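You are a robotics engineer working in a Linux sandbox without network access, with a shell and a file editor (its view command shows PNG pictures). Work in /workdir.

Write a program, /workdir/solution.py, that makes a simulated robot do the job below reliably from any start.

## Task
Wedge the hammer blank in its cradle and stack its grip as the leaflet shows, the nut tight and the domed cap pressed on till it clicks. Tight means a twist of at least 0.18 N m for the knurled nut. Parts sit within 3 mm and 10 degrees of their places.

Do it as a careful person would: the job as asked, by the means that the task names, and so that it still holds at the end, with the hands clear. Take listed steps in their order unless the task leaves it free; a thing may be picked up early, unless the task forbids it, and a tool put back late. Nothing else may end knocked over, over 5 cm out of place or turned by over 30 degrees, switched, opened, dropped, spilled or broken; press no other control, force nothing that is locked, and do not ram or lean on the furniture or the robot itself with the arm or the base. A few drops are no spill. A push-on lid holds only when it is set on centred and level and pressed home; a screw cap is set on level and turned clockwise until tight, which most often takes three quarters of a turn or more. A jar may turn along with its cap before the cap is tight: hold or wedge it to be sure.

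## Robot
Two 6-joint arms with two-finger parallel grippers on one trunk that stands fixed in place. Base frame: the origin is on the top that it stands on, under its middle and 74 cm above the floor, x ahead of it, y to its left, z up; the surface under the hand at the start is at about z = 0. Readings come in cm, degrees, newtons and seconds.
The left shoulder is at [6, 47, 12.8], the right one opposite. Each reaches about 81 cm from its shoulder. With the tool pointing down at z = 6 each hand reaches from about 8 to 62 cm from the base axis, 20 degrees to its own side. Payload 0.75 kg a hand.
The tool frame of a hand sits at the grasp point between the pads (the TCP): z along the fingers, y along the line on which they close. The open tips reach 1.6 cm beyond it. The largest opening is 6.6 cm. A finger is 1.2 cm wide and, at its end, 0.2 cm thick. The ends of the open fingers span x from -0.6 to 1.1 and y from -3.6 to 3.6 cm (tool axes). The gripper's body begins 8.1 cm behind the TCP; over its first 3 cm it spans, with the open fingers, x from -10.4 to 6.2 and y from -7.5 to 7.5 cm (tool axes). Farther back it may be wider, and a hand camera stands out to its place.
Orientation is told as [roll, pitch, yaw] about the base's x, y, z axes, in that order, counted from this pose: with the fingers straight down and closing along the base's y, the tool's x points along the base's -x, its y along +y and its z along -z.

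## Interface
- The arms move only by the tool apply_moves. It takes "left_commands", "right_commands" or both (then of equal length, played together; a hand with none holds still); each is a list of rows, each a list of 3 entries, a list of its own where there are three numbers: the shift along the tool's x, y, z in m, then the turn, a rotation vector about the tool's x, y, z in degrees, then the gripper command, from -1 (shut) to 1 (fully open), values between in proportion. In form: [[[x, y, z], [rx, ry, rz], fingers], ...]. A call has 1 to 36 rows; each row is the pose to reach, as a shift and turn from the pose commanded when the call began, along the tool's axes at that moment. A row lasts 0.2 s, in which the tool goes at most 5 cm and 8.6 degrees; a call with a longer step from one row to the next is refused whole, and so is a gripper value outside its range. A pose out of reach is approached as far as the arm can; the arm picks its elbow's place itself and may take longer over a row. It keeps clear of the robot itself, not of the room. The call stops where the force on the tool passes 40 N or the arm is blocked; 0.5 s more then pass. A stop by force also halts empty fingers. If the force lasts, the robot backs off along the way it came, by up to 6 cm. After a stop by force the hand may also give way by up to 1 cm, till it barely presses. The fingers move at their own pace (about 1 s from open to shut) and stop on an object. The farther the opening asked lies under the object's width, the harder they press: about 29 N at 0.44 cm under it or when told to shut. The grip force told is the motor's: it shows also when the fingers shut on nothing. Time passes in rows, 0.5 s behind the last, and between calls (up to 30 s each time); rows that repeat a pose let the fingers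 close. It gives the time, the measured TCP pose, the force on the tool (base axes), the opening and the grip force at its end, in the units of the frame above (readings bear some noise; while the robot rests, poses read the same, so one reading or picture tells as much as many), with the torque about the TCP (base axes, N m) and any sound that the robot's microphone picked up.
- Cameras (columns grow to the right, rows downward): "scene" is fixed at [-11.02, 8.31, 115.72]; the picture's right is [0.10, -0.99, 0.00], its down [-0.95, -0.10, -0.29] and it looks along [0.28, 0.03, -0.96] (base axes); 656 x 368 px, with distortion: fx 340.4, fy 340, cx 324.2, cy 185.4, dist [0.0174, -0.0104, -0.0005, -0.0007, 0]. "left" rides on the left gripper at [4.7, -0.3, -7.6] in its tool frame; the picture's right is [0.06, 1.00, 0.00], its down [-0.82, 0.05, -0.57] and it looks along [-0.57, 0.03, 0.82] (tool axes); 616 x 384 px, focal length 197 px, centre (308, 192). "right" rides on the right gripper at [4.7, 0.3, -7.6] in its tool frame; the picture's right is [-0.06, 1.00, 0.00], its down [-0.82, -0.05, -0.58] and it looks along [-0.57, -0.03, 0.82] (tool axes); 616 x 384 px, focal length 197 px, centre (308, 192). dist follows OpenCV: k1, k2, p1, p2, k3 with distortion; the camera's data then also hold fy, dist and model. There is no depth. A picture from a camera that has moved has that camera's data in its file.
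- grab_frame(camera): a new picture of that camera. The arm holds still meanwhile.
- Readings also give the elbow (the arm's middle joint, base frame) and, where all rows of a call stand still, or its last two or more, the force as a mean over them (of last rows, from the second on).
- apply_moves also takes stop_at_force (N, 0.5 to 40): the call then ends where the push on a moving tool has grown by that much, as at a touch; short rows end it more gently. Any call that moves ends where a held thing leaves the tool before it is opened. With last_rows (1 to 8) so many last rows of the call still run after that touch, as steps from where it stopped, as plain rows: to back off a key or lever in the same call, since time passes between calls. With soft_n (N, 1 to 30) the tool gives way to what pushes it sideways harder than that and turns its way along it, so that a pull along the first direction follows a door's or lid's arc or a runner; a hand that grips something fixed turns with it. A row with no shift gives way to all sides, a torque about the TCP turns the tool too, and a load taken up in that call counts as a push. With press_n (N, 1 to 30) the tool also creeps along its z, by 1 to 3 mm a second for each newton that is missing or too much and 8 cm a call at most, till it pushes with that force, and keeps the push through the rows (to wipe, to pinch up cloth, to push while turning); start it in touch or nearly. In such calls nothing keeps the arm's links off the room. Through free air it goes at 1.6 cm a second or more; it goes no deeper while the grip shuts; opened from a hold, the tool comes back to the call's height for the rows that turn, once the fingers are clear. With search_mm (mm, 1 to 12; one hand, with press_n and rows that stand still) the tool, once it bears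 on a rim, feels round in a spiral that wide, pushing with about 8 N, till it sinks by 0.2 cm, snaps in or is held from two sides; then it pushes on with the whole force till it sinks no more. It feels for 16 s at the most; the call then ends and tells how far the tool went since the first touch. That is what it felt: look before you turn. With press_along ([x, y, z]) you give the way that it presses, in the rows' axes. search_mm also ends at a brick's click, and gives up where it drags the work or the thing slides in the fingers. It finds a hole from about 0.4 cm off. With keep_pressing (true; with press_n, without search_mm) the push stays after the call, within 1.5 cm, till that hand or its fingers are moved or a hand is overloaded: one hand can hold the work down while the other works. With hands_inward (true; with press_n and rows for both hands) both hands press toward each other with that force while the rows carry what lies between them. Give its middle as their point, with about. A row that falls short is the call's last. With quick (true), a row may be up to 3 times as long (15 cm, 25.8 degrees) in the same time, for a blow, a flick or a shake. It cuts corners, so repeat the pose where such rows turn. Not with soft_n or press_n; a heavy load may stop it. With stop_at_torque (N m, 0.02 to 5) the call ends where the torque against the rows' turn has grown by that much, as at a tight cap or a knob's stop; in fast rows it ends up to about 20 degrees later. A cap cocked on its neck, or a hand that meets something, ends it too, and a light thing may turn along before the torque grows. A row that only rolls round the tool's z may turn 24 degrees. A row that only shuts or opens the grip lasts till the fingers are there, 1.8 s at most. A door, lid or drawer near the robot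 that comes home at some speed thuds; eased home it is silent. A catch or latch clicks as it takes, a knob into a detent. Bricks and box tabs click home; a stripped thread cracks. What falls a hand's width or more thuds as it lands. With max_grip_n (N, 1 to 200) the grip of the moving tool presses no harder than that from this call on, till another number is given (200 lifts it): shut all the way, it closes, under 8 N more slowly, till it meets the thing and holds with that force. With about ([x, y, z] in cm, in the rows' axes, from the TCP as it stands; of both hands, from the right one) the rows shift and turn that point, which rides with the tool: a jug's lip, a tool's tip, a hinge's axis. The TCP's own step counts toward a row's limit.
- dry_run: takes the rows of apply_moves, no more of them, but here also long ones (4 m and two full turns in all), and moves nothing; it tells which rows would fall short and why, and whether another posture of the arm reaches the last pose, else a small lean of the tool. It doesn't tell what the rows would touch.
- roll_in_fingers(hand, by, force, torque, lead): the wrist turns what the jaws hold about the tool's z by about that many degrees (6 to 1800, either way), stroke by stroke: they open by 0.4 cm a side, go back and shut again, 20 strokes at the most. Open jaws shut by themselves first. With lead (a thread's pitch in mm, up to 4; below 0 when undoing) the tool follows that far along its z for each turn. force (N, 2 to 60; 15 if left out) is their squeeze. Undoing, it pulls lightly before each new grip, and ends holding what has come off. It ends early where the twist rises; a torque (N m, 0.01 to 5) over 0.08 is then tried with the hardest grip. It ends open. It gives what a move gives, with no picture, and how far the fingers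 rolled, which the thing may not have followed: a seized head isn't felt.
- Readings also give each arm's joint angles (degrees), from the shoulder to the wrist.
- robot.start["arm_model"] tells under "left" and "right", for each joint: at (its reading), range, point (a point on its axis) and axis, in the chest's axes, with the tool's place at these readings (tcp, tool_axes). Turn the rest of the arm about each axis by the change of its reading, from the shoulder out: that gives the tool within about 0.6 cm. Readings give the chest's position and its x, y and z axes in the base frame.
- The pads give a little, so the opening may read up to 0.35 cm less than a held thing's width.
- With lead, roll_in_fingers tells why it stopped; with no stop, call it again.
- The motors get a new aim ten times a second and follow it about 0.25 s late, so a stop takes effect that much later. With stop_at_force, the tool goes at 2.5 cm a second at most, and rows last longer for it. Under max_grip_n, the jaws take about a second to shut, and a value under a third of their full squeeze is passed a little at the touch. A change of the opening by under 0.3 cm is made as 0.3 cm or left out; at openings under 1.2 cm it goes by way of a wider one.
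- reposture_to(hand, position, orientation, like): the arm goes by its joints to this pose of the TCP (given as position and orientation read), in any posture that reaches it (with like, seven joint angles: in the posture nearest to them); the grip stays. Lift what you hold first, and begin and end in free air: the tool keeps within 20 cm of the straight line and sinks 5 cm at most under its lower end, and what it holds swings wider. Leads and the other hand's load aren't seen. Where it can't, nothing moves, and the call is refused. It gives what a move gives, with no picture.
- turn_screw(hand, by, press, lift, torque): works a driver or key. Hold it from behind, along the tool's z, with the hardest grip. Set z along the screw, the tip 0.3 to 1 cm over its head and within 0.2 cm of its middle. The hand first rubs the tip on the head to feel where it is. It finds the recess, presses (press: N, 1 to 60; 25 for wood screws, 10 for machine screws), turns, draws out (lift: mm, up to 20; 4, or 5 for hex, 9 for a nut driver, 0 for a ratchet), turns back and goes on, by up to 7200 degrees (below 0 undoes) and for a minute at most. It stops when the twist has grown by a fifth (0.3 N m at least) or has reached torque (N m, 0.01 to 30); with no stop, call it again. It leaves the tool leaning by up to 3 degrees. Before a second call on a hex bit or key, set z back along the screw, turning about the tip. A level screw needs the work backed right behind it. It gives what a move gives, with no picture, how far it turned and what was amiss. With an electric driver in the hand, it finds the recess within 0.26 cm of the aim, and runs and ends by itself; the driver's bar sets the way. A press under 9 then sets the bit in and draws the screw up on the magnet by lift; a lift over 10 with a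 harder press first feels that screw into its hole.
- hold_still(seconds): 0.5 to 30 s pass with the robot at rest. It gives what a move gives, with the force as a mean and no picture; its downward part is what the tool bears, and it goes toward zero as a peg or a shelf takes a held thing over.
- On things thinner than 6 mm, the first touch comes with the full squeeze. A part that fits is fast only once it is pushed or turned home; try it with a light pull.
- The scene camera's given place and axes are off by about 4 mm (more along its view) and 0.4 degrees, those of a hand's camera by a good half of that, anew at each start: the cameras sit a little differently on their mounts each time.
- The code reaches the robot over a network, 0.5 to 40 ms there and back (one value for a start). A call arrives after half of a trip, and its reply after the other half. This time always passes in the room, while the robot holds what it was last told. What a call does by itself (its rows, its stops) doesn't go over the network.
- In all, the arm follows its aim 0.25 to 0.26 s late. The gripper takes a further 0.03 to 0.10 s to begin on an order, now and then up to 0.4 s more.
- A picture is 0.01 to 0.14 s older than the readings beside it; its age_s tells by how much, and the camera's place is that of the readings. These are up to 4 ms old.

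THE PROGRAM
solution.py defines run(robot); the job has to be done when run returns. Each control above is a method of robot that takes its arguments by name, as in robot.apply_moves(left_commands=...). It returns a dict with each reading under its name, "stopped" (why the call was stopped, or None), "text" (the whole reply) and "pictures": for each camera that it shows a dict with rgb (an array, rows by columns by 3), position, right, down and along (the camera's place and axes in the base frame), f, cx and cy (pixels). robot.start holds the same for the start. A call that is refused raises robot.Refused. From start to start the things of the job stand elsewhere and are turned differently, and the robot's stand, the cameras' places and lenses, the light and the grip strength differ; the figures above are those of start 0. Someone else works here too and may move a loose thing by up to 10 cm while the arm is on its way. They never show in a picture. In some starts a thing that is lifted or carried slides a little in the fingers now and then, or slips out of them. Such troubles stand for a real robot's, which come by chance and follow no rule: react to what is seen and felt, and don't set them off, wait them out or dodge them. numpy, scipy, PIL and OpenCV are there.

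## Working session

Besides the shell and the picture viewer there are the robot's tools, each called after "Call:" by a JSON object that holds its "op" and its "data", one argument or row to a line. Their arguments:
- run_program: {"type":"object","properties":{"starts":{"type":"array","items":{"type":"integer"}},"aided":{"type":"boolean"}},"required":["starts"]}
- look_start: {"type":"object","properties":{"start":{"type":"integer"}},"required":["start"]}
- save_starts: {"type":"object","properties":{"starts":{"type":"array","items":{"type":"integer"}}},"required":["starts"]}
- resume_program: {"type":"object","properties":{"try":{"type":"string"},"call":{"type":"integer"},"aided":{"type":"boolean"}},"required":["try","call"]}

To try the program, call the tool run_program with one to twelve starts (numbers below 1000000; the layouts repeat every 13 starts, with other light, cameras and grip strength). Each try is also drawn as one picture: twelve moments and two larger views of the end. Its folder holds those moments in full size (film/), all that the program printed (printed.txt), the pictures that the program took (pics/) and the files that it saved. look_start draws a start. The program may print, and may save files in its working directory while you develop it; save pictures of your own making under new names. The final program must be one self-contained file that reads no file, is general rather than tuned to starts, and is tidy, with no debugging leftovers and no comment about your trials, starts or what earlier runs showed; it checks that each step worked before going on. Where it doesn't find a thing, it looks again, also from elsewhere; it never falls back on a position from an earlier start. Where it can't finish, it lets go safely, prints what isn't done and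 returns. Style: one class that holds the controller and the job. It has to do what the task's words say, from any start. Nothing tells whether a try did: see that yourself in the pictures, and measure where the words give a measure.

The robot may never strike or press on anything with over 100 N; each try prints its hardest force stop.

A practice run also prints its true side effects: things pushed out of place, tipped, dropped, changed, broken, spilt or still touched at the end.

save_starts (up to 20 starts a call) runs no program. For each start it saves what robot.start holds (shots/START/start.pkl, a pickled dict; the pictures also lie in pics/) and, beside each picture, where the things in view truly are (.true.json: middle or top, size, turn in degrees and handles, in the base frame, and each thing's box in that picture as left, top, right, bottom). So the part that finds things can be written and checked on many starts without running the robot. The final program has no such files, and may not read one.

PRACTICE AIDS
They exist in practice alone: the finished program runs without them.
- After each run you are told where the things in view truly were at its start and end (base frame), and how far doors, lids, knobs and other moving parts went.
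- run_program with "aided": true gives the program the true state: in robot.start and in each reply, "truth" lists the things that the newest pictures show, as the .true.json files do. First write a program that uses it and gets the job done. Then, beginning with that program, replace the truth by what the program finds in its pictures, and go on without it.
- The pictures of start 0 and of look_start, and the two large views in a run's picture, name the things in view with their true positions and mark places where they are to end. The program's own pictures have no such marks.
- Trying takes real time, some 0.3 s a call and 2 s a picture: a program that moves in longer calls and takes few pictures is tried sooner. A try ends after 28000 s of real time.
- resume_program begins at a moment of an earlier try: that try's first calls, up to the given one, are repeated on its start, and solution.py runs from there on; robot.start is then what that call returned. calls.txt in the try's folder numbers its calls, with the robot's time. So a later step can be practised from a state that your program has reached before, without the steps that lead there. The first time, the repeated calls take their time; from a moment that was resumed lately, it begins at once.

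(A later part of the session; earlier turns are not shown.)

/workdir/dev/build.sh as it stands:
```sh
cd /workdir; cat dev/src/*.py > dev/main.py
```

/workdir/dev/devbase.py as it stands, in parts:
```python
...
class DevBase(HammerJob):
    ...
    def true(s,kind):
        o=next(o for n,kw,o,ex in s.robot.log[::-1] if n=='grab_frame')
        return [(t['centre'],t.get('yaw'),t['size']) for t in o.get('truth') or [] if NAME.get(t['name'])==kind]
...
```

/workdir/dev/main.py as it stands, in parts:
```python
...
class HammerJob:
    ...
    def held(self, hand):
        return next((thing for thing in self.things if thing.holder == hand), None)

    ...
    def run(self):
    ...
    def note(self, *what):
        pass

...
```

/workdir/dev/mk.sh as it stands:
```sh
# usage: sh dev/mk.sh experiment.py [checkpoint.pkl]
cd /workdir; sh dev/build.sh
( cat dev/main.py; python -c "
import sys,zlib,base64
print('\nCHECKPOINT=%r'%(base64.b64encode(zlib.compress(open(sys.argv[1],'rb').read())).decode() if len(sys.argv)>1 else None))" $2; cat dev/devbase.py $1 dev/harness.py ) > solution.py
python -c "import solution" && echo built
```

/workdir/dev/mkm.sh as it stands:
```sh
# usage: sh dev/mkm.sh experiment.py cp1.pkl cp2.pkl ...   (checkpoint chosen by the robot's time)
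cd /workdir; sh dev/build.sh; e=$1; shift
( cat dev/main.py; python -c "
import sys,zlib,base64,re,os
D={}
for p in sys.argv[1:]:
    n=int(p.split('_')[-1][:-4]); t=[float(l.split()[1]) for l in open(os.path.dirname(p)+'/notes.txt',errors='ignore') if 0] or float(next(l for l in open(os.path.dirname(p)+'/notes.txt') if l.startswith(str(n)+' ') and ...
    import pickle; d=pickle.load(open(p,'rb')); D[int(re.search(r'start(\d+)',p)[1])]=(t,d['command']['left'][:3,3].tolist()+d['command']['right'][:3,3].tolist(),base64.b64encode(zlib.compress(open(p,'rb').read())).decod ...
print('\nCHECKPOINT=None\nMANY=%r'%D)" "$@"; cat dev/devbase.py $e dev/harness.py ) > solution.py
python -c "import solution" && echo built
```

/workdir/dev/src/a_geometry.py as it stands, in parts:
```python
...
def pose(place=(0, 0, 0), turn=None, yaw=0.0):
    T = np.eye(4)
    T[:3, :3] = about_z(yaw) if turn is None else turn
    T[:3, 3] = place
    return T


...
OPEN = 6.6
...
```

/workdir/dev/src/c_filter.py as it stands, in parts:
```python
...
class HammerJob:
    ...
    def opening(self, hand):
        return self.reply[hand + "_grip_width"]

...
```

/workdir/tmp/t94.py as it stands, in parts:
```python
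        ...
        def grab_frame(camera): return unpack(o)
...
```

```bash
cd /workdir && cat dev/src/h_job.py; cat dev/devbase.py dev/harness.py
```

```text
    # ------------------------------------------------------------ fitting the parts

    def check_pair(self, thing, base):
        """Look how a held thing and its counterpart stand to each other."""
        self.loosen(base, doubt(0.04, 0.04, 0.02, 0.1, 0.1, 0.3) if base.kind == "blank" else lying(0.05, 0.1))
        self.loosen(thing, doubt(0.1, 0.03, 0.1, 0.5, 1.5, 1))
        if not self.check(thing.holder, thing, base)[1]:
            raise Setback(f"the {thing.kind} or the {base.kind} is not as expected")

    def enter(self, thing, base, mouth, depth, slack, rub):
        """Lower a held thing so far past the mouth of its counterpart, rubbing it round lightly where it bears on the rim.

        Later tries aim a little nearer to the camera or farther off, which is what a picture tells least.
        """
        hand = thing.holder
        sight = ((self.tool(hand) @ self.mount[hand])[:3, 2] @ (base.pose @ mouth)[:3, :3]) * (1, 1, 0)

        def tool_at(*place):
            return self.carrying(thing, base.pose @ mouth @ pose(place + aside * sight))

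        def reached():
            return offset(base.pose @ mouth, self.where(thing))[:3] - aside * sight

        def sinks():
            if reached()[2] < -0.2:
                self.slide(hand, tool_at(0, 0, -depth), stride=0.3, free=False)
                self.note("deep", reached())
            return reached()[2] < 0.35 - depth

        for aside in (0, 0, 0.3, -0.3, 0, 0.5, -0.5, 0):
            self.slide(hand, tool_at(0, 0, 0.4))
            self.check_pair(thing, base)
            self.settle(hand, tool_at(0, 0, 0.3), (*slack, 0.2), thing.pose[:3, 3], tries=3)
            self.note("ready", reached())
            self.slide(hand, tool_at(0, 0, -0.55), stride=0.3, free=False)
            self.note("down", reached())
            if reached()[2] < -0.33 and sinks():
                return
            (x, y, z), shares = reached(), np.linspace(0, 1, 22)
            angles = np.arctan2(-y, -x) + 4 * np.pi * shares
            circle = np.c_[np.cos(angles), np.sin(angles)] * rub * np.minimum(1, 4 * np.minimum(shares + 0.1, 1 - shares))[:, None]
            self.drive(hand, [self.posture(hand, tool_at(a - 0.7 * x, b, min(z - 0.3, -0.5) - 0.15 * share))
                              for (a, b), share in zip(circle, shares)], False)
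            self.note("rubbed", reached())
            if sinks():
                return
        raise Setback(f"the {thing.kind} does not go onto the {base.kind}")

    def lower(self, thing, T):
        """Lower a held thing toward a pose, and tell how far above it it stays."""
        self.slide(thing.holder, self.carrying(thing, T), stride=0.7, free=False)
        self.note("lowered", self.where(thing)[2, 3] - T[2, 3])
        return self.where(thing)[2, 3] - T[2, 3]

    def fit_blank(self, blank, berth):
        """One end of the head dips into the pocket and slides against its wall; then the blank is set upright."""
        hand, cradle = blank.holder, self.the("cradle")
        turn = pose(yaw=heading(inverse(cradle.pose) @ berth))
        end = np.sign(turn[0, 0])
        corner = np.array([4.25 * end, -1.3, 0])

        def tool_at(x, y, z, roll, pitch):
            lean = nudge(doubt(x * end, y, RIM_Z + z, roll, pitch * end, 0))
            return self.carrying(blank, cradle.pose @ pose(corner) @ lean @ pose(-corner) @ turn)

        self.travel(hand, tool_at(-0.4, 0.05, 1.3, 3, 7))
        for _ in range(5):
            self.check_pair(blank, cradle)
            self.settle(hand, tool_at(-0.4, 0.05, 0.3, 3, 7), 0.15, apply(blank.pose @ inverse(turn), corner), tries=4)
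            self.slide(hand, tool_at(-0.4, 0.05, -0.75, 3, 7), tool_at(0.2, -0.1, -0.85, 2, 7),
                       tool_at(0.3, -0.1, -1.1, 1, 5), tool_at(0.25, -0.05, -1.5, 0, 2.5), stride=0.25, free=False)
            self.check_pair(blank, cradle)
            self.note("blank in", offset(cradle.pose @ turn, self.where(blank)) * [1, 1, 1, 57, 57, 57])
            if self.where(blank)[2, 3] < RIM_Z - 0.5:
                break
            self.slide(hand, tool_at(0, 0, 0.3, 1, 1), tool_at(-0.4, 0.05, 1.3, 3, 7), stride=0.5)
        else:
            raise Setback("the head does not go into the pocket")
        seat = self.seat("blank") @ turn
        if self.lower(blank, raised(seat, -0.3)) > 1:
            raise Setback("the head sticks in the pocket")
        self.let_go(blank, seat, doubt(0.07, 0.07, 0.02, 0.1, 0.1, 0.4))
        self.slide(hand, raised(self.tool(hand), 6.5), stride=1.5)

    def fit_wedge(self, wedge, berth):
        """Push the wedge down its notch to the floor."""
        hand, cradle = wedge.holder, self.the("cradle")
        mouth = pose((0, NOTCH_Y, RIM_Z), yaw=heading(inverse(cradle.pose) @ berth))
        self.travel(hand, self.carrying(wedge, raised(cradle.pose @ mouth, 1.5)))
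        self.enter(wedge, cradle, mouth, 0.65, (0.1, 0.1), (0.25, 0.25))
        seat = raised(cradle.pose @ mouth, FLOOR_Z - RIM_Z)
        if self.lower(wedge, raised(seat, -1.2)) > 1.5:
            raise Setback("the wedge sticks in its notch")
        self.slide(hand, self.tool(hand), free=False)
        self.let_go(wedge, seat, doubt(0.07, 0.07, 0.1, 1, 1, 1))
        self.slide(hand, backed(self.tool(hand), 3.5))

    def over_stud(self, thing, berth, slack, rub):
        """Slip a held thing over the tip of the stud, and tell its seat on the stack."""
        hand, blank = thing.holder, self.the("blank")
        turn = pose(yaw=heading(inverse(blank.pose) @ berth))
        mouth = raised(turn, STUD_Z)
        self.travel(hand, self.carrying(thing, raised(blank.pose @ mouth @ pose(PEEK), 1.5)))
        self.check_pair(thing, blank)
        lowest = raised(blank.pose @ turn, max(stack_height(self.stack), DROP_Z) + 0.3)
        if self.room(hand, self.posture(hand, self.carrying(thing, lowest)), self.opening(hand))[0] < -0.3:
            raise Setback(f"the {thing.kind} has slid too far in the fingers")
        self.enter(thing, blank, mouth, 0.75 if thing.kind == "cap" else 1, slack, rub)
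        return self.seat(thing.kind) @ turn

    def fit_ring(self, ring, berth):
        hand = ring.holder
        seat = self.over_stud(ring, berth, (0.2, 0.08), (0.1, 0.42))
        goal = raised(seat, max(0.1, DROP_Z - stack_height(self.stack)))
        left = self.lower(ring, goal)
        for extra in (0.5, 1.1):
            if left > 0.25:
                left = self.lower(ring, raised(goal, -extra)) - extra
        if left > np.clip(TANG_Z + FLOOR_Z - goal[2, 3] - 0.5, 0.4, 1.5):
            raise Setback(f"the {ring.kind} sticks on the tang")
        self.let_go(ring, seat, doubt(0.07, 0.05, 0.1, 1, 1, 3))
        self.slide(hand, raised(self.tool(hand), STUD_Z + FLOOR_Z + 1.8 - self.tool(hand)[2, 3]), stride=2)

    def fit_nut(self, nut, berth):
        """Set the nut on its thread and start it."""
        hand = nut.holder
        seat = self.over_stud(nut, berth, (0.08, 0.08), (0.28, 0.38))
        if self.lower(nut, raised(seat, THREAD - 0.35)) > 0.9:
            raise Setback("the nut sticks on the stud")
        self.roll(hand, min(self.joints(hand)[5] / DEG + 120, STROKE), stop_at_torque=0.12)
        self.let_go(nut, raised(seat, THREAD), doubt(0.04, 0.04, 0.1, 0.5, 0.5, 1))

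    def fit_cap(self, cap, berth):
        """Set the cap on the stud and push, a little harder each time, till it clicks."""
        hand = cap.holder
        seat = self.over_stud(cap, berth, (0.07, 0.07), (0.28, 0.38))
        for depth in (0.6, 1.3, 1.8, 2.3):
            self.lower(cap, raised(seat, -depth))
            if self.clicked:
                break
        self.slide(hand, self.tool(hand), free=False)
        self.let_go(cap, raised(seat, 0.2), doubt(0.05, 0.05, 0.15, 1, 1, 1))
        self.slide(hand, raised(self.tool(hand), 3))

    # ------------------------------------------------------------ making the parts fast

    def come_over(self, thing):
        """Bring a hand over a placed thing, unless one is there already, and tell which."""
        hand = min(HANDS, key=lambda hand: np.linalg.norm(self.tool(hand)[:3, 3] - thing.pose[:3, 3]))
        if np.linalg.norm(self.tool(hand)[:2, 3] - thing.pose[:2, 3]) < 8:
            return hand
        ways = self.ways_to_fit(thing)
        if not ways:
            raise Setback(f"no hand reaches the {thing.kind}")
        way = ways[0]
        T = way.berth @ way.grasp.pose
        self.make_way(way.hand)
        self.jaws[way.hand] = way.grasp.release
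        self.travel(way.hand, raised(T, 3.5 if thing.kind == "wedge" else STUD_Z + FLOOR_Z + 3 - T[2, 3]))
        return way.hand

    def grip_nut(self, hand, nut, angle):
        """Turn the open hand back to an angle, take the nut about its axis and tell how far it still has to run."""
        self.roll(hand, angle)
        self.loosen(self.the("blank"), doubt(0.04, 0.04, 0.02, 0.1, 0.1, 0.3))
        self.loosen(nut, doubt(0.04, 0.04, 0.1, 0.1, 0.1, 1))
        if not self.check(hand, nut)[1]:
            raise Setback("the nut is not on the stud")
        seat = self.seat("nut")
        height = np.clip(nut.pose[2, 3] - seat[2, 3], 0, THREAD)
        self.settle(hand, aim((*nut.pose[:2, 3], seat[2, 3] + height + 1.72), heading(self.tool(hand)) / DEG + 180),
                    (0.1, 0.12, 0.12), tries=3)
        self.set_jaws(hand, 0)
        if abs(self.opening(hand) - 2.55) > 0.25:
            raise Setback("the fingers did not close on the nut")
        return height

    def tighten(self, hand, nut):
        """Run the nut down in long strokes; then tighten it in short ones, so that it cannot roll out of the pads."""
        for _ in range(16):
            height = self.grip_nut(hand, nut, -STROKE)
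            free = self.roll(hand, STROKE, stop_at_torque=0.1)
            self.note("stroke", height, free, self.reply[hand + "_moment"][2], self.joints(hand)[5] / DEG, self.true("nut"))
            nut.pose = raised(nut.pose, -PITCH * STROKE / 180 * free)
            self.set_jaws(hand, 3.5)
            if not free and height < 0.3:
                break
        else:
            raise Setback("the nut does not run down")
        stops = 0
        for twist in (0.23, 0.23, 0.23, 0.23, 0.21, 0.21, 0.2, 0.2):
            self.grip_nut(hand, nut, -20)
            stops += not self.roll(hand, 20, 8, stop_at_torque=twist)
            self.note("twist", twist, stops, self.joints(hand)[5] / DEG, self.true("nut"))
            self.set_jaws(hand, 3.5)
            if stops == 2:
                break
        self.slide(hand, raised(self.tool(hand), 3.5))
        if not stops:
            raise Setback("the nut does not get tight")

    def press(self, hand, cap):
        """Press the cap home with the shut fingertips."""
        def tips_at(height):
            top = raised(cap.pose, SHAPES["cap"].size[2] + 0.5 + height)
            return aim(top[:3, 3], heading(self.tool(hand)) / DEG + 180) @ pose(-PAD)

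        self.slide(hand, tips_at(1.5))
        self.confirm(hand, cap)
        self.set_jaws(hand, 0)
        self.settle(hand, tips_at(0.4), (0.1, 0.08, 0.2))
        for depth in (1.5, 2.3, 3):
            self.slide(hand, tips_at(-depth), stride=0.5, free=False)
            if self.clicked:
                break
        self.slide(hand, tips_at(0), tips_at(1.5), free=False)
        self.set_jaws(hand, 3.5)
        if not self.clicked:
            raise Setback("the cap does not click")

    def confirm(self, hand, thing):
        """See that a placed thing sits where it belongs."""
        found = self.check(hand, thing)[1]
        miss = offset(self.seat(thing.kind), thing.pose)[:3]
        self.note("confirm", thing.kind, found, miss, self.true(thing.kind))
        if not found or np.linalg.norm(miss) > 0.6:
            raise Setback(f"the {thing.kind} is not in its place")

    # ------------------------------------------------------------ the whole job

    def bring(self, thing):
        """Carry a part to its place, by way of the bench where no one grasp suits both ends."""
        for _ in range(4):
            trip = self.plan_trip(thing)
            self.note("trip", thing.kind, trip.hand, trip.goal, trip.strain)
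            try:
                self.approach(thing, trip)
                (self.drag if trip.goal == "room" else self.take)(thing, trip)
                if trip.goal == "berth":
                    return getattr(self, "fit_ring" if thing.kind in GRIP else "fit_" + thing.kind)(thing, trip.end)
                self.set_down(thing, trip.end)
            except Setback:
                self.tried += [(trip.hand, self.posture(trip.hand, T @ trip.grasp.pose)) for T in (trip.start, trip.end)]
                raise
        raise Setback(f"the {thing.kind} gets no nearer to its place")

    def step(self):
        """Fit the next part, make it fast and see that it sits."""
        kind, base = self.todo[0], self.the("blank")
        thing = max((thing for thing in self.things if thing.kind == kind), default=None,
                    key=lambda thing: (thing.placed, not upright(thing.pose), -np.linalg.norm((thing.pose - self.seat(kind))[:3, 3])))
        if thing is None:
            raise Setback(f"the {kind} was not found")
        if not thing.placed:
            self.bring(thing)
        hand = self.come_over(thing)
        if kind == "nut":
            self.tighten(hand, thing)
        elif kind == "cap" and not self.clicked:
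            self.press(hand, thing)
        self.confirm(hand, thing)
        if kind in RINGS:
            self.stack += (kind,)
            base.model = blank(self.stack)
            self.forget(thing)
        self.todo.pop(0)
        self.tried = []

    def run(self):
        surveyed = False
        while self.todo and self.setbacks < PATIENCE:
            try:
                if not surveyed:
                    for hand in HANDS:
                        self.empty_hand(hand)
                    self.survey()
                self.step()
                self.setbacks, surveyed = 0, True
            except Setback as setback:
                print(f"Setback: {setback}.")
                self.note("SETBACK", setback)
                self.setbacks, surveyed = self.setbacks + 1, False
        self.retire()
        print("Not done: fitting " + ", ".join(self.todo) + "." if self.todo else "The hammer is done.")

    def retire(self):
        """Let go and take both hands clear."""
        for hand in HANDS:
            try:
                self.empty_hand(hand)
                self.withdraw(hand)
                self.travel(hand, HOME[hand])
            except Setback as setback:
                print(f"The {hand} hand stays where it is: {setback}.")

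    def note(self, *what):
        pass

    def note_found(self):
        pass


import pickle, base64, zlib, copy
np.set_printoptions(precision=2,suppress=True,linewidth=200)
NAME={'forged hammer blank':'blank','oak wedge':'wedge','brass guard':'guard','horn spacer':'horn','fiber spacer':'fiber','leather washer':'leather','bone ring':'bone','steel pommel':'pommel','knurled nut':'nut','domed cap':'cap','leaflet':'leaflet','grip chart':'chart'}
def truth_pose(t):
    k=NAME[t['name']]; c=np.array(t['centre'],float); y=t['yaw']*DEG
    if k in CARDS: return pose((c[0],c[1],0),yaw=y+np.pi/2)@pose((-9.65,0,0))
    return pose((c[0],c[1],0),yaw=y)
class DevBase(HammerJob):
    base_call=0
    def ncall(s): return len(s.robot.log)-1+s.base_call
    def note(s,*w):
        with open('notes.txt','a') as f: print(s.ncall(),'%.0fs'%s.reply['time'],*[('%.2f'%x if isinstance(x,float) else x) for x in w],file=f)
    def note_fit(s,v,t,f):
        s.note('  fit',t.kind,*(('none',) if f is None else (float(f.match),f.count,'%.0f'%f.surprise,f.moved[:3],f.moved[3:]/DEG)))
    def state(s):
        return dict(errors=copy.deepcopy(s.errors),things=[(t.kind,t.pose.copy(),t.holder,t.placed) for t in s.things],stack=s.stack,command=dict(s.command),lead=copy.deepcopy(s.lead),mount=s.mount)
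    def checkpoint(s,name):
        d={k:v for k,v in s.__dict__.items() if k not in('robot','reply','views','close_views','survey','left0')}; d['close_views']=[]; d['things']=[dict(t.__dict__,model=None) for t in s.things]; d['base_call']=s.ncall()
        pickle.dump(d,open(f'cp_{name}_{s.ncall()}.pkl','wb')); s.note('CHECKPOINT',name)
    def restore(s,blob):
        s.came={h:[] for h in HANDS}; s.setbacks=0; s.__dict__.update(pickle.loads(zlib.decompress(base64.b64decode(blob)))); D=s.things; s.things=[]
        for d in D:
            t=Thing(d['kind'],d['pose']); t.__dict__.update(d,model=blank(s.stack) if t.kind=='blank' else t.model); s.things.append(t)
    def __init__(s,robot):
        global CHECKPOINT
        if 'MANY' in globals():
            r=robot.start; s.number=min(MANY,key=lambda k:abs(MANY[k][0]-r['time'])*.2+np.linalg.norm(np.r_[r['left_position'],r['right_position']]-MANY[k][1])); CHECKPOINT=MANY[s.number][2]; print('start',s.number)
        if CHECKPOINT: s.robot=robot; s.reply=robot.start; s.restore(CHECKPOINT)
        else: super().__init__(robot)
    def truths(s):
        T={}
        for n,kw,o,ex in s.robot.log:
            for t in o.get('truth') or []: T[(t['name'],tuple(np.round(t['centre'])))]=t
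        return list(T.values())
    def note_found(s):
        s.note('FOUND',' '.join('%s%s(%.1f,%.1f)'%(t.kind,'*'*int(t.placed),*t.pose[:2,3]) for t in s.things), 'MISSING', len(s.todo)-sum(t.kind in s.todo for t in s.things))
    def step(s):
        s.checkpoint('%02d%s'%(15-len(s.todo),s.todo[0])); super().step()
    def true(s,kind):
        o=next(o for n,kw,o,ex in s.robot.log[::-1] if n=='grab_frame')
        return [(t['centre'],t.get('yaw'),t['size']) for t in o.get('truth') or [] if NAME.get(t['name'])==kind]
    def extra(s):
        return [l for l in s.reply['text'].split('\n') if not l.startswith(('left_','right_','chest','time','truth','left joints','right joints'))]


# ---- development harness (not part of the final program) ----
import pickle as _pk, traceback as _tb, time as _tm
class _Rec:
    def __init__(s, robot):
        s._r = robot; s.start = robot.start; s.Refused = robot.Refused; s.log = [('start', {}, s._pack(robot.start), {})]; s.job = None
    def _pack(s, o):
        d = dict(o)
        d['pictures'] = {c: dict(p, rgb=cv2.imencode('.png', p['rgb'])[1]) for c, p in o.get('pictures', {}).items()}
        return d
    def __getattr__(s, name):
        def call(**kw):
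            extra = s.job.state() if s.job is not None and hasattr(s.job, 'state') else {}
            try:
                o = getattr(s._r, name)(**kw)
            except s.Refused as e:
                s.log.append((name, kw, {'refused': str(e)}, extra)); print('REFUSED', name, e); raise
            s.log.append((name, kw, s._pack(o), extra))
            return o
        return call
def run(robot):
    rec = _Rec(robot); t = _tm.time()
    try:
        rec.job = Dev(rec); rec.job.main()
    except Exception:
        open('notes.txt','a').write('CRASH '+_tb.format_exc()); print('CRASH',_tb.format_exc().split('\n')[-2])
    finally:
        print('calls', len(rec.log) - 1, 'real', round(_tm.time() - t), 'cpu', round(_tm.process_time()))
        _pk.dump(rec.log, open('log.pkl', 'wb'))
```

```bash
cd /workdir && sh dev/mkm.sh dev/e24.py runs/039_start*/cp_dropped_* && cat tmp/m.sh tmp/n.sh && cat dev/e25.py; ls dev; cat dev/e23.py
```

```text
built
grep -v -e '  fit' -e ' spot ' -e FOUND -e large -e ' seat ' -e settle -e CHECKPOINT -e ' ready' -e ' down ' -e ' deep ' -e lowered -e rubbed runs/$1/notes.txt | cut -c1-${W:-190}
# n.sh run from to : filtered notes
awk -v a=$2 -v b=$3 '$1>=a && $1<=b' runs/$1/notes.txt | grep -v -e '  fit' -e ' spot ' -e FOUND -e large -e ' seat ' ${4:--e settle} | cut -c1-${W:-170}
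class Dev(DevBase):
    def fit_blank(self, blank, berth):
        hand, cradle = blank.holder, self.the("cradle")
        turn = pose(yaw=heading(inverse(cradle.pose) @ berth))
        end = np.sign(turn[0, 0])
        corner = np.array([4.25 * end, -1.3, 0])
        def tool_at(x, y, z, roll, pitch):
            lean = nudge(doubt(x * end, y, RIM_Z + z, roll, pitch * end, 0))
            return self.carrying(blank, cradle.pose @ pose(corner) @ lean @ pose(-corner) @ turn)
        P={'A':((-.25,.25,8,5),[(-0.25, 0.25, -0.5, 8, 5),(0.2, -0.2, -0.52, 8, 5),(0.22, -0.25, -0.75, 4, 4),(0.25, -0.22, -1.3, 1, 2.5)]),
           'B':((-.35,.2,7,6.5),[(-0.35, 0.2, -0.65, 7, 6.5),(0.2, -0.2, -0.7, 7, 6.5),(0.25, -0.2, -0.95, 3, 5),(0.25, -0.15, -1.4, 0.5, 2.5)]),
           'C':((-.4,.05,3,7),[(-0.4, 0.05, -0.75, 3, 7),(0.2, -0.1, -0.85, 2, 7),(0.3, -0.1, -1.1, 1, 5),(0.25, -0.05, -1.5, 0, 2.5)])}
        a=P['A'][0]; self.travel(hand, tool_at(*a[:2],1.3,*a[2:]))
        for name in 'ABC'*4:
            a,seq=P[name]
            self.slide(hand, tool_at(0, 0, 0.3, 1, 1), tool_at(*a[:2],1.3,*a[2:]), stride=0.5)
            self.check_pair(blank, cradle)
            self.settle(hand, tool_at(*a[:2],.3,*a[2:]), 0.15, apply(blank.pose @ inverse(turn), corner), tries=4)
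            self.slide(hand, *[tool_at(*p) for p in seq], stride=0.25, free=False)
            self.check_pair(blank, cradle)
            self.note("blank in",name, offset(cradle.pose @ turn, self.where(blank)) * [1, 1, 1, 57, 57, 57],blank.pose[:2,2]*57)
        self.todo=[]
        raise KeyboardInterrupt
    def main(s):
        try: s.run()
        except KeyboardInterrupt: pass
ba.py
base.py
build.sh
devbase.py
e1.py
e10.py
e11.py
e12.py
e13.py
e14.py
e15.py
e16.py
e17.py
e18.py
e19.py
e2.py
e20.py
e21.py
e22.py
e23.py
e24.py
e25.py
e3.py
e4.py
e5.py
e6.py
e7.py
e8.py
e9.py
ed.py
fall.py
full.py
geo.py
harness.py
jt.py
kin.py
logs.py
main.py
mk.sh
mkm.sh
mont.py
offline.py
one.py
pics.py
src
state.py
surv.py
viz.py
zoom.py
class Dev(DevBase):
    drop=None
    def rows(s,hand,aims):
        r=super().rows(hand,aims)
        if s.drop is not None:
            k=int(s.drop*len(aims)); s.note('DROPPING',s.held(hand).kind,k,len(aims))
            for row in r[hand+'_commands'][k:]: row[2]=2*(s.opening(hand)+1)/OPEN-1
            s.drop=None
        return r
    def main(s):
        R=np.random.default_rng(int(abs(s.robot.start['left_position'][0])*1000+s.robot.start['pictures']['left']['rgb'].sum()%1000))
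        s.survey(); s.step()
        for th in [t for k in KINDS for t in s.things if t.kind==k]:
            try:
                trip=s.plan_trip(th)
                if trip.goal=='room': continue
                s.approach(th,trip); s.take(th,trip); h=trip.hand
                T=raised(trip.end,3) if trip.goal=='bench' or th.kind=='wedge' else raised(trip.end@pose(PEEK),STUD_Z+FLOOR_Z+1.5-trip.end[2,3])
                way=s.route(h,s.posture(h,s.carrying(th,T)))
                s.jaws[h]=0; s.drop=R.uniform(0,.95); s.pass_through(h,way); s.forget(th); s.set_jaws(h,4)
            except (Setback,TypeError) as e:
                s.note('SETBACK',e); s.drop=None
                for h in HANDS:
                    if s.held(h): s.forget(s.held(h))
                    try: s.set_jaws(h,5); s.withdraw(h)
                    except Setback: pass
        s.checkpoint('dropped')
        s.find_parts=lambda maps:(HammerJob.find_parts(s,maps),False)[1]
        s.survey(); del s.find_parts; s.checkpoint('surveyed'); s.robot.grab_frame(camera='scene')
```

Call:
{"op": "resume_program", "data": {
  "try": "039_start66",
  "call": 264,
  "aided": true
}}

```text
start 66: the program ran to its end; ended at 1231 s after 282 calls; force stops 0; side effects: none; picture: runs/044_start66/film.png
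truly, at the start (base frame, cm): forged hammer blank middle [34.4, 19.9, 9.4], turned -107.0 degrees; oak wedge middle [19.0, -22.1, 2.3], turned -70.0 degrees; brass guard middle [2.0, -26.2, 0.4], turned -84.0 degrees; horn spacer middle [12.4, 10.2, 0.5], turned -86.0 degrees; fiber spacer middle [27.5, -25.6, 0.4], turned -128.0 degrees; leather washer middle [28.9, 24.5, 0.6], turned -84.0 degrees; leather washer middle [7.4, -21.9, 0.6], turned -70.0 degrees; bone ring middle [1.0, 26.6, 0.6], turned -62.0 degrees; leather washer middle [24.5, -35.7, 0.6], turned -76.0 degrees; fiber spacer middle [16.4, 32.6, 0.4], turned -93.0 degrees; horn spacer middle [7.0, -27.9, 0.5], turned -77.0 degrees; steel pommel middle [22.5, 28.7, 0.5], turned -65.0 degrees; knurled nut middle [13.2, -21.8, 0.6], turned -116.0 degrees; domed cap middle [29.3, -21.0, 0.8], turned -110.0 degrees; leaflet middle [49.4, 7.7, 13.3], turned -89.0 degrees; grip chart middle [43.3, -29.2, 13.3], turned -81.0 degrees
truly, at the end (base frame, cm): forged hammer blank middle [18.0, -2.0, 10.2], turned -90.0 degrees; oak wedge middle [20.1, -2.0, 3.1], turned 90.0 degrees; brass guard middle [2.3, -23.6, 0.4], turned -89.0 degrees; horn spacer middle [12.0, 2.9, 0.5], turned -93.0 degrees; fiber spacer middle [9.1, -5.8, 0.4], turned -62.0 degrees; leather washer middle [15.6, -29.5, 0.6], turned 24.0 degrees; leather washer middle [7.0, -14.4, 0.6], turned -63.0 degrees; bone ring middle [0.4, 25.4, 0.6], turned -76.0 degrees; leather washer middle [25.6, -23.9, 0.6], turned -18.0 degrees; leather washer middle [24.9, 15.1, 0.6], turned -120.0 degrees; fiber spacer middle [17.0, 19.2, 0.4], turned 4.0 degrees; horn spacer middle [10.1, -16.1, 0.5], turned -143.0 degrees; steel pommel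 middle [18.2, -23.7, 0.5], turned -84.0 degrees; knurled nut middle [15.7, -11.1, 0.6], turned -102.0 degrees; domed cap middle [12.9, 9.2, 0.8], turned -117.0 degrees; grip chart middle [43.3, -29.2, 13.3], turned -81.0 degrees
start 66
calls 282 real 802 cpu 252
```

```bash
cd /workdir && sh tmp/m.sh 044_start66
```

```text
264 497s ===== wedge
293 554s POSES [('wedge', [18.6, -26.6, 1.8], [0.35, -0.94, 0.0])]
295 586s grasp 1.56 [-0.15  0.47 -0.87] [ 18.61 -26.61   1.78] [ 0.35 -0.94  0.  ]
295 586s trip wedge right berth 2.91
297 591s recognise wedge 8.58 [ 7.41  0.67 -3.02 -2.64  0.41 -2.66 -2.71 -0.48 -3.75]
299 594s SLID wedge 0.60 0.76 [ 0.12  0.16 -0.15] [1.78 2.62 2.91]
300 596s SHORT 4 6
301 596s SHORT 1 2
302 597s SHORT 1 1
302 597s SETBACK the right arm does not reach its aim
331 657s POSES [('wedge', [18.6, -26.6, 1.8], [0.35, -0.94, 0.0])]
333 688s grasp 1.56 [-0.15  0.47 -0.87] [ 18.62 -26.6    1.78] [ 0.35 -0.94  0.  ]
333 688s trip wedge right bench 2.26
335 693s recognise wedge 7.73 [ 4.57  0.98 -3.38 -2.56  0.95 -1.51 -2.88 -0.34 -4.12]
342 703s width wedge 1.48 1.56
353 750s grasp 3.60 [-0.55  0.33 -0.77] [16.08 12.03  0.  ] [0. 0. 1.]
353 750s trip wedge right berth 0.89
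356 763s recognise wedge 9.30 [ 9.2  -2.12 -0.98 -2.45 -1.89 -2.61 -2.64 -2.43 -3.55]
364 774s width wedge 3.50 3.60
377 793s confirm wedge True [ 0.   -0.01  0.02] [([20.1, -2.0, 3.1], 90.0, [3.6, 1.6, 4.6])]
377 793s ===== leather
406 852s POSES [('leather', [8.4, -13.6, 1.1], [-0.84, -0.53, 0.16])]
408 884s grasp hook [ 0.35  0.35 -0.87] [  8.37 -13.59   1.13] [-0.84 -0.53  0.16]
408 884s trip leather right room -4.04
410 890s recognise leather 5.84 [-0.37  0.05 -1.4  -0.95  5.23 -1.81 -0.72 -1.26 -1.55]
418 905s SETBACK the leather had to be drawn clear first
448 970s POSES []
450 1002s grasp 2.78 [ 0.01 -0.21 -0.98] [10.07  5.23 -0.  ] [ 0. -0.  1.]
450 1002s trip leather left bench 0.52
452 1007s recognise leather 7.37 [-0.9   1.99 -0.46 -0.64  7.44  0.52 -0.56  1.67 -4.85]
459 1016s width leather 2.70 2.78
467 1030s ENOUGH
467 1030s ===== cap
496 1090s POSES [('cap', [20.2, 4.2, 1.0], [0.02, -0.93, 0.37])]
496 1090s SETBACK no grasp brings the cap to its place
524 1166s POSES [('cap', [27.2, -5.6, 0.8], [-0.98, -0.02, -0.21])]
526 1192s grasp 1.60 [-0.05 -0.01 -1.  ] [27.17 -5.64  0.8 ] [-0.98 -0.02 -0.21]
526 1192s trip cap right bench 0.49
528 1197s recognise cap 5.97 [-0.22  1.69  2.25  0.91  0.2   1.59  1.16  2.14  5.38]
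534 1205s width cap 1.50 1.60
542 1222s ENOUGH
```

```bash
cd /workdir && grep -h "SETBACK" runs/0[34]*/notes.txt | sed 's/^[0-9]* [0-9]*s //' | sort | uniq -c | sort -rn | head -40
cat > dev/e26.py <<'EOF'
class Dev(DevBase):
    drop=None; dropped=False
    def rows(s,hand,aims):
        r=super().rows(hand,aims)
        if s.drop is not None:
            k=int(s.drop*len(aims)); s.note('DROPPING',s.held(hand).kind,k,len(aims))
            for row in r[hand+'_commands'][k:]: row[2]=2*(s.opening(hand)+1.5)/OPEN-1
            s.drop=None
        return r
    def take(s,thing,trip):
        super().take(thing,trip)
        if not s.dropped:
            R=np.random.default_rng(int(abs(s.robot.start['left_position'][0])*1000+s.robot.start['pictures']['left']['rgb'].sum()%1000))
            s.dropped=True; s.drop=R.uniform(0.1,.9)
    def find_parts(s,maps):
        r=super().find_parts(maps); s.note('POSES',[(t.kind,t.pose[:3,3].round(1).tolist(),t.pose[:3,2].round(2).tolist()) for t in s.things if t.kind=='blank'],s.true('blank'))
        return r
    def step(s):
        if s.todo[0]!='blank': s.todo=[]; return
        super().step()
    def main(s):
        s.run(); s.robot.grab_frame(camera='scene')
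EOF
sh dev/mk.sh dev/e26.py
```

```text
     10 SETBACK no grasp brings the guard to its place
      7 SETBACK a move of the right arm was refused (row 1 steps farther than a row can; nothing moved)
      6 SETBACK the right arm has no clear way
      5 SETBACK the fiber is not where it was
      5 SETBACK no grasp brings the cap to its place
      4 SETBACK no grasp brings the wedge to its place
      3 SETBACK the nut does not go onto the blank
      3 SETBACK the leather is not where it was
      3 SETBACK the leather had to be drawn clear first
      3 SETBACK the fingers did not close on the guard
      2 SETBACK the right arm does not reach its aim
      2 SETBACK the left arm was stopped in row 8 (left hand): the held thing left the tool; the commanded pose is now the measured one
      2 SETBACK the left arm has no clear way
      2 SETBACK the guard had to be drawn clear first
      2 SETBACK the bone is not where it was
      1 SETBACK the wedge sticks in its notch
      1 SETBACK the wedge does not go onto the cradle
      1 SETBACK the right arm was stopped in row 7 (right hand): the held thing left the tool; the commanded pose is now the measured one
      1 SETBACK the right arm was stopped in row 4 (right hand): the force on the tool passed its limit at 44 N (the readings are from after the stop); the commanded pose is now the measured one
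      1 SETBACK the pommel sticks on the tang
      1 SETBACK the pommel is not where it was
      1 SETBACK the left arm was stopped in row 5 (left hand): the held thing left the tool; the commanded pose is now the measured one
      1 SETBACK the left arm was stopped in row 4 (left hand): the held thing left the tool; the commanded pose is now the measured one
      1 SETBACK the left arm was stopped in row 3 (left hand): the force on the tool passed its limit at 52 N (the readings are from after the stop); the commanded pose is now the measured one
      1 SETBACK the horn is not where it was
      1 SETBACK the head does not go into the pocket
      1 SETBACK the guard or the blank is not as expected
      1 SETBACK the fiber had to be drawn clear first
built
```

Call:
{"op": "run_program", "data": {
  "starts": [88,89,90,91,92],
  "aided": true
}}

```text
start 88: the program ran to its end; ended at 106 s after 59 calls; force stops 0; side effects: hammer blank is still touched; picture: runs/045_start88/film.png
truly, at the start (base frame, cm): forged hammer blank middle [24.4, 27.1, 9.4], turned -100.0 degrees; oak wedge middle [21.5, -14.3, 2.3], turned -120.0 degrees; brass guard middle [-0.9, -35.3, 0.4], turned -134.0 degrees; horn spacer middle [12.1, 10.1, 0.5], turned -104.0 degrees; fiber spacer middle [25.8, -21.8, 0.4], turned -63.0 degrees; leather washer middle [15.6, 30.6, 0.6], turned -119.0 degrees; leather washer middle [1.7, -15.6, 0.6], turned -71.0 degrees; bone ring middle [-2.4, 13.8, 0.6], turned -104.0 degrees; leather washer middle [21.4, -37.6, 0.6], turned -94.0 degrees; leather washer middle [19.0, 11.1, 0.6], turned -97.0 degrees; fiber spacer middle [8.7, 20.3, 0.4], turned -51.0 degrees; horn spacer middle [8.5, -26.9, 0.5],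 turned -88.0 degrees; steel pommel middle [17.3, 23.6, 0.5], turned -82.0 degrees; knurled nut middle [19.8, -23.9, 0.6], turned -86.0 degrees; domed cap middle [25.8, -27.0, 0.8], turned -61.0 degrees; mug middle [49.0, -49.5, 4.8], turned -99.0 degrees
truly, at the end (base frame, cm): forged hammer blank middle [24.3, 27.4, 17.6], turned -99.0 degrees; oak wedge middle [21.5, -14.3, 2.3], turned -120.0 degrees; brass guard middle [-0.9, -35.3, 0.4], turned -134.0 degrees; horn spacer middle [12.1, 10.1, 0.5], turned -104.0 degrees; fiber spacer middle [25.8, -21.8, 0.4], turned -63.0 degrees; leather washer middle [15.6, 30.6, 0.6], turned -119.0 degrees; leather washer middle [1.7, -15.6, 0.6], turned -71.0 degrees; bone ring middle [-2.4, 13.8, 0.6], turned -104.0 degrees; leather washer middle [21.4, -37.6, 0.6], turned -94.0 degrees; leather washer middle [19.0, 11.1, 0.6], turned -97.0 degrees; fiber spacer middle [8.7, 20.3, 0.4], turned -51.0 degrees; horn spacer middle [8.5, -26.9, 0.5], turned -88.0 degrees; steel pommel middle [17.3, 23.6, 0.5], turned -82.0 degrees; knurled nut middle [19.8, -23.9, 0.6], turned -86.0 degrees; domed cap middle [25.8, -27.0, 0.8], turned -61.0 degrees; leaflet middle [39.1, 14.0, 13.3], turned -89.0 degrees
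Setback: the left arm has no clear way.
Setback: there is no place to set the blank down.
Setback: there is no place to set the blank down.
Setback: there is no place to set the blank down.
Setback: there is no place to set the blank down.
Setback: there is no place to set the blank down.
Setback: there is no place to set the blank down.
The left hand stays where it is: there is no place to set the blank down.
Not done: fitting blank, wedge, guard, horn, fiber, leather, leather, bone, leather, leather, fiber, horn, pommel, nut, cap.
calls 59 real 126 cpu 23

start 89: the program ran to its end; ended at 295 s after 139 calls; force stops 0; side effects: none; picture: runs/045_start89/film.png
truly, at the start (base frame, cm): forged hammer blank middle [33.3, 28.1, 9.4], turned -118.0 degrees; oak wedge middle [28.8, -3.5, 2.3], turned -109.0 degrees; brass guard middle [1.8, -21.7, 0.4], turned -137.0 degrees; horn spacer middle [6.1, 9.1, 0.5], turned -110.0 degrees; fiber spacer middle [27.0, -13.9, 0.4], turned -91.0 degrees; leather washer middle [25.9, 24.7, 0.6], turned -70.0 degrees; leather washer middle [13.1, -14.9, 0.6], turned -95.0 degrees; bone ring middle [-3.1, 21.5, 0.6], turned -69.0 degrees; leather washer middle [24.1, -22.6, 0.6], turned -69.0 degrees; leather washer middle [22.7, 13.6, 0.6], turned -133.0 degrees; fiber spacer middle [3.2, 34.7, 0.4], turned -91.0 degrees; horn spacer middle [8.0, -23.6, 0.5], turned -69.0 degrees; steel pommel middle [22.0, 32.4, 0.5], turned -92.0 degrees; knurled nut middle [20.1, -12.6, 0.6], turned -92.0 degrees; domed cap middle [25.5, -28.9, 0.8], turned -59.0 degrees; grip chart middle [49.8, -15.5, 13.3], turned -85.0 degrees
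truly, at the end (base frame, cm): forged hammer blank middle [18.0, 3.0, 10.2], turned 90.0 degrees; oak wedge middle [28.8, -3.5, 2.3], turned -109.0 degrees; brass guard middle [1.8, -21.7, 0.4], turned -137.0 degrees; horn spacer middle [6.1, 9.1, 0.5], turned -110.0 degrees; fiber spacer middle [27.0, -13.9, 0.4], turned -91.0 degrees; leather washer middle [25.8, 24.7, 0.6], turned -70.0 degrees; leather washer middle [13.1, -14.9, 0.6], turned -95.0 degrees; bone ring middle [-3.1, 21.5, 0.6], turned -69.0 degrees; leather washer middle [24.1, -22.6, 0.6], turned -69.0 degrees; leather washer middle [22.7, 13.6, 0.6], turned -133.0 degrees; fiber spacer middle [3.2, 34.7, 0.4], turned -91.0 degrees; horn spacer middle [8.0, -23.6, 0.5], turned -69.0 degrees; steel pommel middle [22.0, 32.4, 0.5], turned -92.0 degrees; knurled nut middle [20.1, -12.6, 0.6], turned -92.0 degrees; domed cap middle [25.5, -28.9, 0.8], turned -59.0 degrees; mug middle [49.0, -44.5, 4.8], turned -99.0 degrees
Setback: the blank or the cradle is not as expected.
The hammer is done.
calls 139 real 329 cpu 47

start 90: the program ran to its end; ended at 323 s after 150 calls; force stops 0; side effects: none; picture: runs/045_start90/film.png
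truly, at the start (base frame, cm): forged hammer blank middle [33.3, 21.7, 9.4], turned -76.0 degrees; oak wedge middle [31.3, -11.1, 2.3], turned -57.0 degrees; brass guard middle [-0.1, -27.8, 0.4], turned -155.0 degrees; horn spacer middle [9.0, 7.8, 0.5], turned -47.0 degrees; fiber spacer middle [15.8, -18.8, 0.4], turned -95.0 degrees; leather washer middle [8.4, 25.0, 0.6], turned -111.0 degrees; leather washer middle [8.7, -18.2, 0.6], turned -88.0 degrees; bone ring middle [-0.2, 25.5, 0.6], turned -69.0 degrees; leather washer middle [8.0, -28.9, 0.6], turned -120.0 degrees; leather washer middle [2.4, 11.6, 0.6], turned -84.0 degrees; fiber spacer middle [19.9, 28.7, 0.4], turned -92.0 degrees; horn spacer middle [9.7, -34.6, 0.5], turned -103.0 degrees; steel pommel middle [14.9, 26.7, 0.5], turned -80.0 degrees; knurled nut middle [21.9, -13.5, 0.6], turned -108.0 degrees; domed cap middle [22.0, -25.5, 0.8], turned -120.0 degrees; mug middle [49.0, -49.5, 4.8], turned -99.0 degrees
truly, at the end (base frame, cm): forged hammer blank middle [18.0, -2.0, 10.2], turned 90.0 degrees; oak wedge middle [31.3, -11.1, 2.3], turned -57.0 degrees; brass guard middle [-0.1, -27.8, 0.4], turned -155.0 degrees; horn spacer middle [9.0, 7.8, 0.5], turned -47.0 degrees; fiber spacer middle [15.8, -18.8, 0.4], turned -95.0 degrees; leather washer middle [8.4, 25.0, 0.6], turned -111.0 degrees; leather washer middle [8.7, -18.2, 0.6], turned -88.0 degrees; bone ring middle [-0.2, 25.5, 0.6], turned -69.0 degrees; leather washer middle [8.0, -28.9, 0.6], turned -120.0 degrees; leather washer middle [2.4, 11.6, 0.6], turned -84.0 degrees; fiber spacer middle [19.9, 28.7, 0.4], turned -92.0 degrees; horn spacer middle [9.7, -34.6, 0.5], turned -103.0 degrees; steel pommel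 middle [14.9, 26.7, 0.5], turned -80.0 degrees; knurled nut middle [21.9, -13.5, 0.6], turned -108.0 degrees; domed cap middle [22.0, -25.5, 0.8], turned -120.0 degrees; grip chart middle [41.4, -28.9, 13.3], turned -102.0 degrees
Setback: the left arm has no clear way.
Setback: the left arm was stopped in row 10 (left hand): the held thing left the tool; the commanded pose is now the measured one.
Setback: the left arm has no clear way.
The hammer is done.
calls 150 real 353 cpu 61

start 91: the program ran to its end; ended at 122 s after 57 calls; force stops 0; side effects: none; picture: runs/045_start91/film.png
truly, at the start (base frame, cm): forged hammer blank middle [32.8, 23.6, 9.4], turned -85.0 degrees; oak wedge middle [27.5, 0.5, 2.3], turned -88.0 degrees; brass guard middle [1.3, -15.9, 0.4], turned -136.0 degrees; horn spacer middle [1.9, 18.5, 0.5], turned -65.0 degrees; fiber spacer middle [21.9, -11.4, 0.4], turned -127.0 degrees; leather washer middle [22.6, 41.6, 0.6], turned -90.0 degrees; leather washer middle [10.6, -0.8, 0.6], turned -78.0 degrees; bone ring middle [-0.7, 26.7, 0.6], turned -66.0 degrees; leather washer middle [16.4, -25.2, 0.6], turned -62.0 degrees; leather washer middle [11.1, 22.4, 0.6], turned -142.0 degrees; fiber spacer middle [19.0, 36.3, 0.4], turned -75.0 degrees; horn spacer middle [0.9, -10.0, 0.5], turned -97.0 degrees; steel pommel middle [25.0, 26.4, 0.5], turned -134.0 degrees; knurled nut middle [22.7, -2.9, 0.6], turned -61.0 degrees; mug middle [49.0, -39.5, 4.8], turned -99.0 degrees; grip chart middle [40.1, -17.6, 13.3], turned -105.0 degrees
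truly, at the end (base frame, cm): forged hammer blank middle [18.0, 6.4, 10.9], turned -90.0 degrees; oak wedge middle [27.5, 0.5, 2.3], turned -88.0 degrees; brass guard middle [1.3, -15.9, 0.4], turned -136.0 degrees; horn spacer middle [1.9, 18.5, 0.5], turned -65.0 degrees; fiber spacer middle [21.9, -11.4, 0.4], turned -127.0 degrees; leather washer middle [22.6, 41.6, 0.6], turned -90.0 degrees; leather washer middle [10.6, -0.8, 0.6], turned -78.0 degrees; bone ring middle [-0.7, 26.7, 0.6], turned -66.0 degrees; leather washer middle [16.4, -25.2, 0.6], turned -62.0 degrees; leather washer middle [11.1, 22.4, 0.6], turned -142.0 degrees; fiber spacer middle [19.0, 36.3, 0.4], turned -75.0 degrees; horn spacer middle [0.9, -10.0, 0.5], turned -97.0 degrees; steel pommel middle [25.0, 26.4, 0.5], turned -134.0 degrees; knurled nut middle [22.7, -2.9, 0.6], turned -61.0 degrees; domed cap middle [22.6, -20.9, 0.8], turned -70.0 degrees; grip chart middle [40.1, -17.6, 13.3], turned -105.0 degrees
The hammer is done.
calls 57 real 145 cpu 22

start 92: the program ran to its end; ended at 275 s after 132 calls; force stops 4, the hardest at 42 N; side effects: none; picture: runs/045_start92/film.png
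truly, at the start (base frame, cm): forged hammer blank middle [34.4, 19.9, 9.4], turned -107.0 degrees; oak wedge middle [19.0, -22.1, 2.3], turned -70.0 degrees; brass guard middle [2.0, -26.2, 0.4], turned -84.0 degrees; horn spacer middle [12.4, 10.2, 0.5], turned -86.0 degrees; fiber spacer middle [27.5, -25.6, 0.4], turned -128.0 degrees; leather washer middle [28.9, 24.5, 0.6], turned -84.0 degrees; leather washer middle [7.4, -21.9, 0.6], turned -70.0 degrees; bone ring middle [1.0, 26.6, 0.6], turned -62.0 degrees; leather washer middle [24.5, -35.7, 0.6], turned -76.0 degrees; leather washer middle [4.8, 10.4, 0.6], turned -107.0 degrees; fiber spacer middle [16.4, 32.6, 0.4], turned -93.0 degrees; horn spacer middle [7.0, -27.9, 0.5], turned -77.0 degrees; steel pommel middle [22.5, 28.7, 0.5], turned -65.0 degrees; knurled nut middle [13.2, -21.8, 0.6], turned -116.0 degrees; domed cap middle [29.3, -21.0, 0.8], turned -110.0 degrees; mug middle [49.0, -49.5, 4.8], turned -99.0 degrees
truly, at the end (base frame, cm): forged hammer blank middle [18.0, -2.0, 10.2], turned 90.0 degrees; oak wedge middle [19.0, -22.1, 2.3], turned -70.0 degrees; brass guard middle [2.0, -26.2, 0.4], turned -84.0 degrees; horn spacer middle [12.4, 10.2, 0.5], turned -86.0 degrees; fiber spacer middle [27.5, -25.6, 0.4], turned -128.0 degrees; leather washer middle [28.9, 24.5, 0.6], turned -84.0 degrees; leather washer middle [7.4, -21.9, 0.6], turned -70.0 degrees; bone ring middle [1.0, 26.6, 0.6], turned -62.0 degrees; leather washer middle [24.5, -35.7, 0.6], turned -76.0 degrees; leather washer middle [4.8, 10.4, 0.6], turned -107.0 degrees; fiber spacer middle [16.4, 32.6, 0.4], turned -93.0 degrees; horn spacer middle [7.0, -27.9, 0.5], turned -77.0 degrees; steel pommel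 middle [22.5, 28.7, 0.5], turned -65.0 degrees; knurled nut middle [13.2, -21.8, 0.6], turned -116.0 degrees; domed cap middle [29.3, -21.0, 0.8], turned -110.0 degrees; grip chart middle [43.3, -29.2, 13.3], turned -81.0 degrees
Setback: the left arm has no clear way.
Setback: the left arm was stopped in row 6 (left hand): the force on the tool passed its limit at 42 N (the readings are from after the stop); the commanded pose is now the measured one.
Setback: the left arm was stopped in row 4 (left hand): the force on the tool passed its limit at 40 N (the readings are from after the stop); the commanded pose is now the measured one.
Setback: the left arm was stopped in row 4 (left hand): the force on the tool passed its limit at 40 N (the readings are from after the stop); the commanded pose is now the measured one.
Setback: the left arm was stopped in row 9 (left hand): the force on the tool passed its limit at 40 N (the readings are from after the stop); the commanded pose is now the measured one.
The hammer is done.
calls 132 real 308 cpu 46
```

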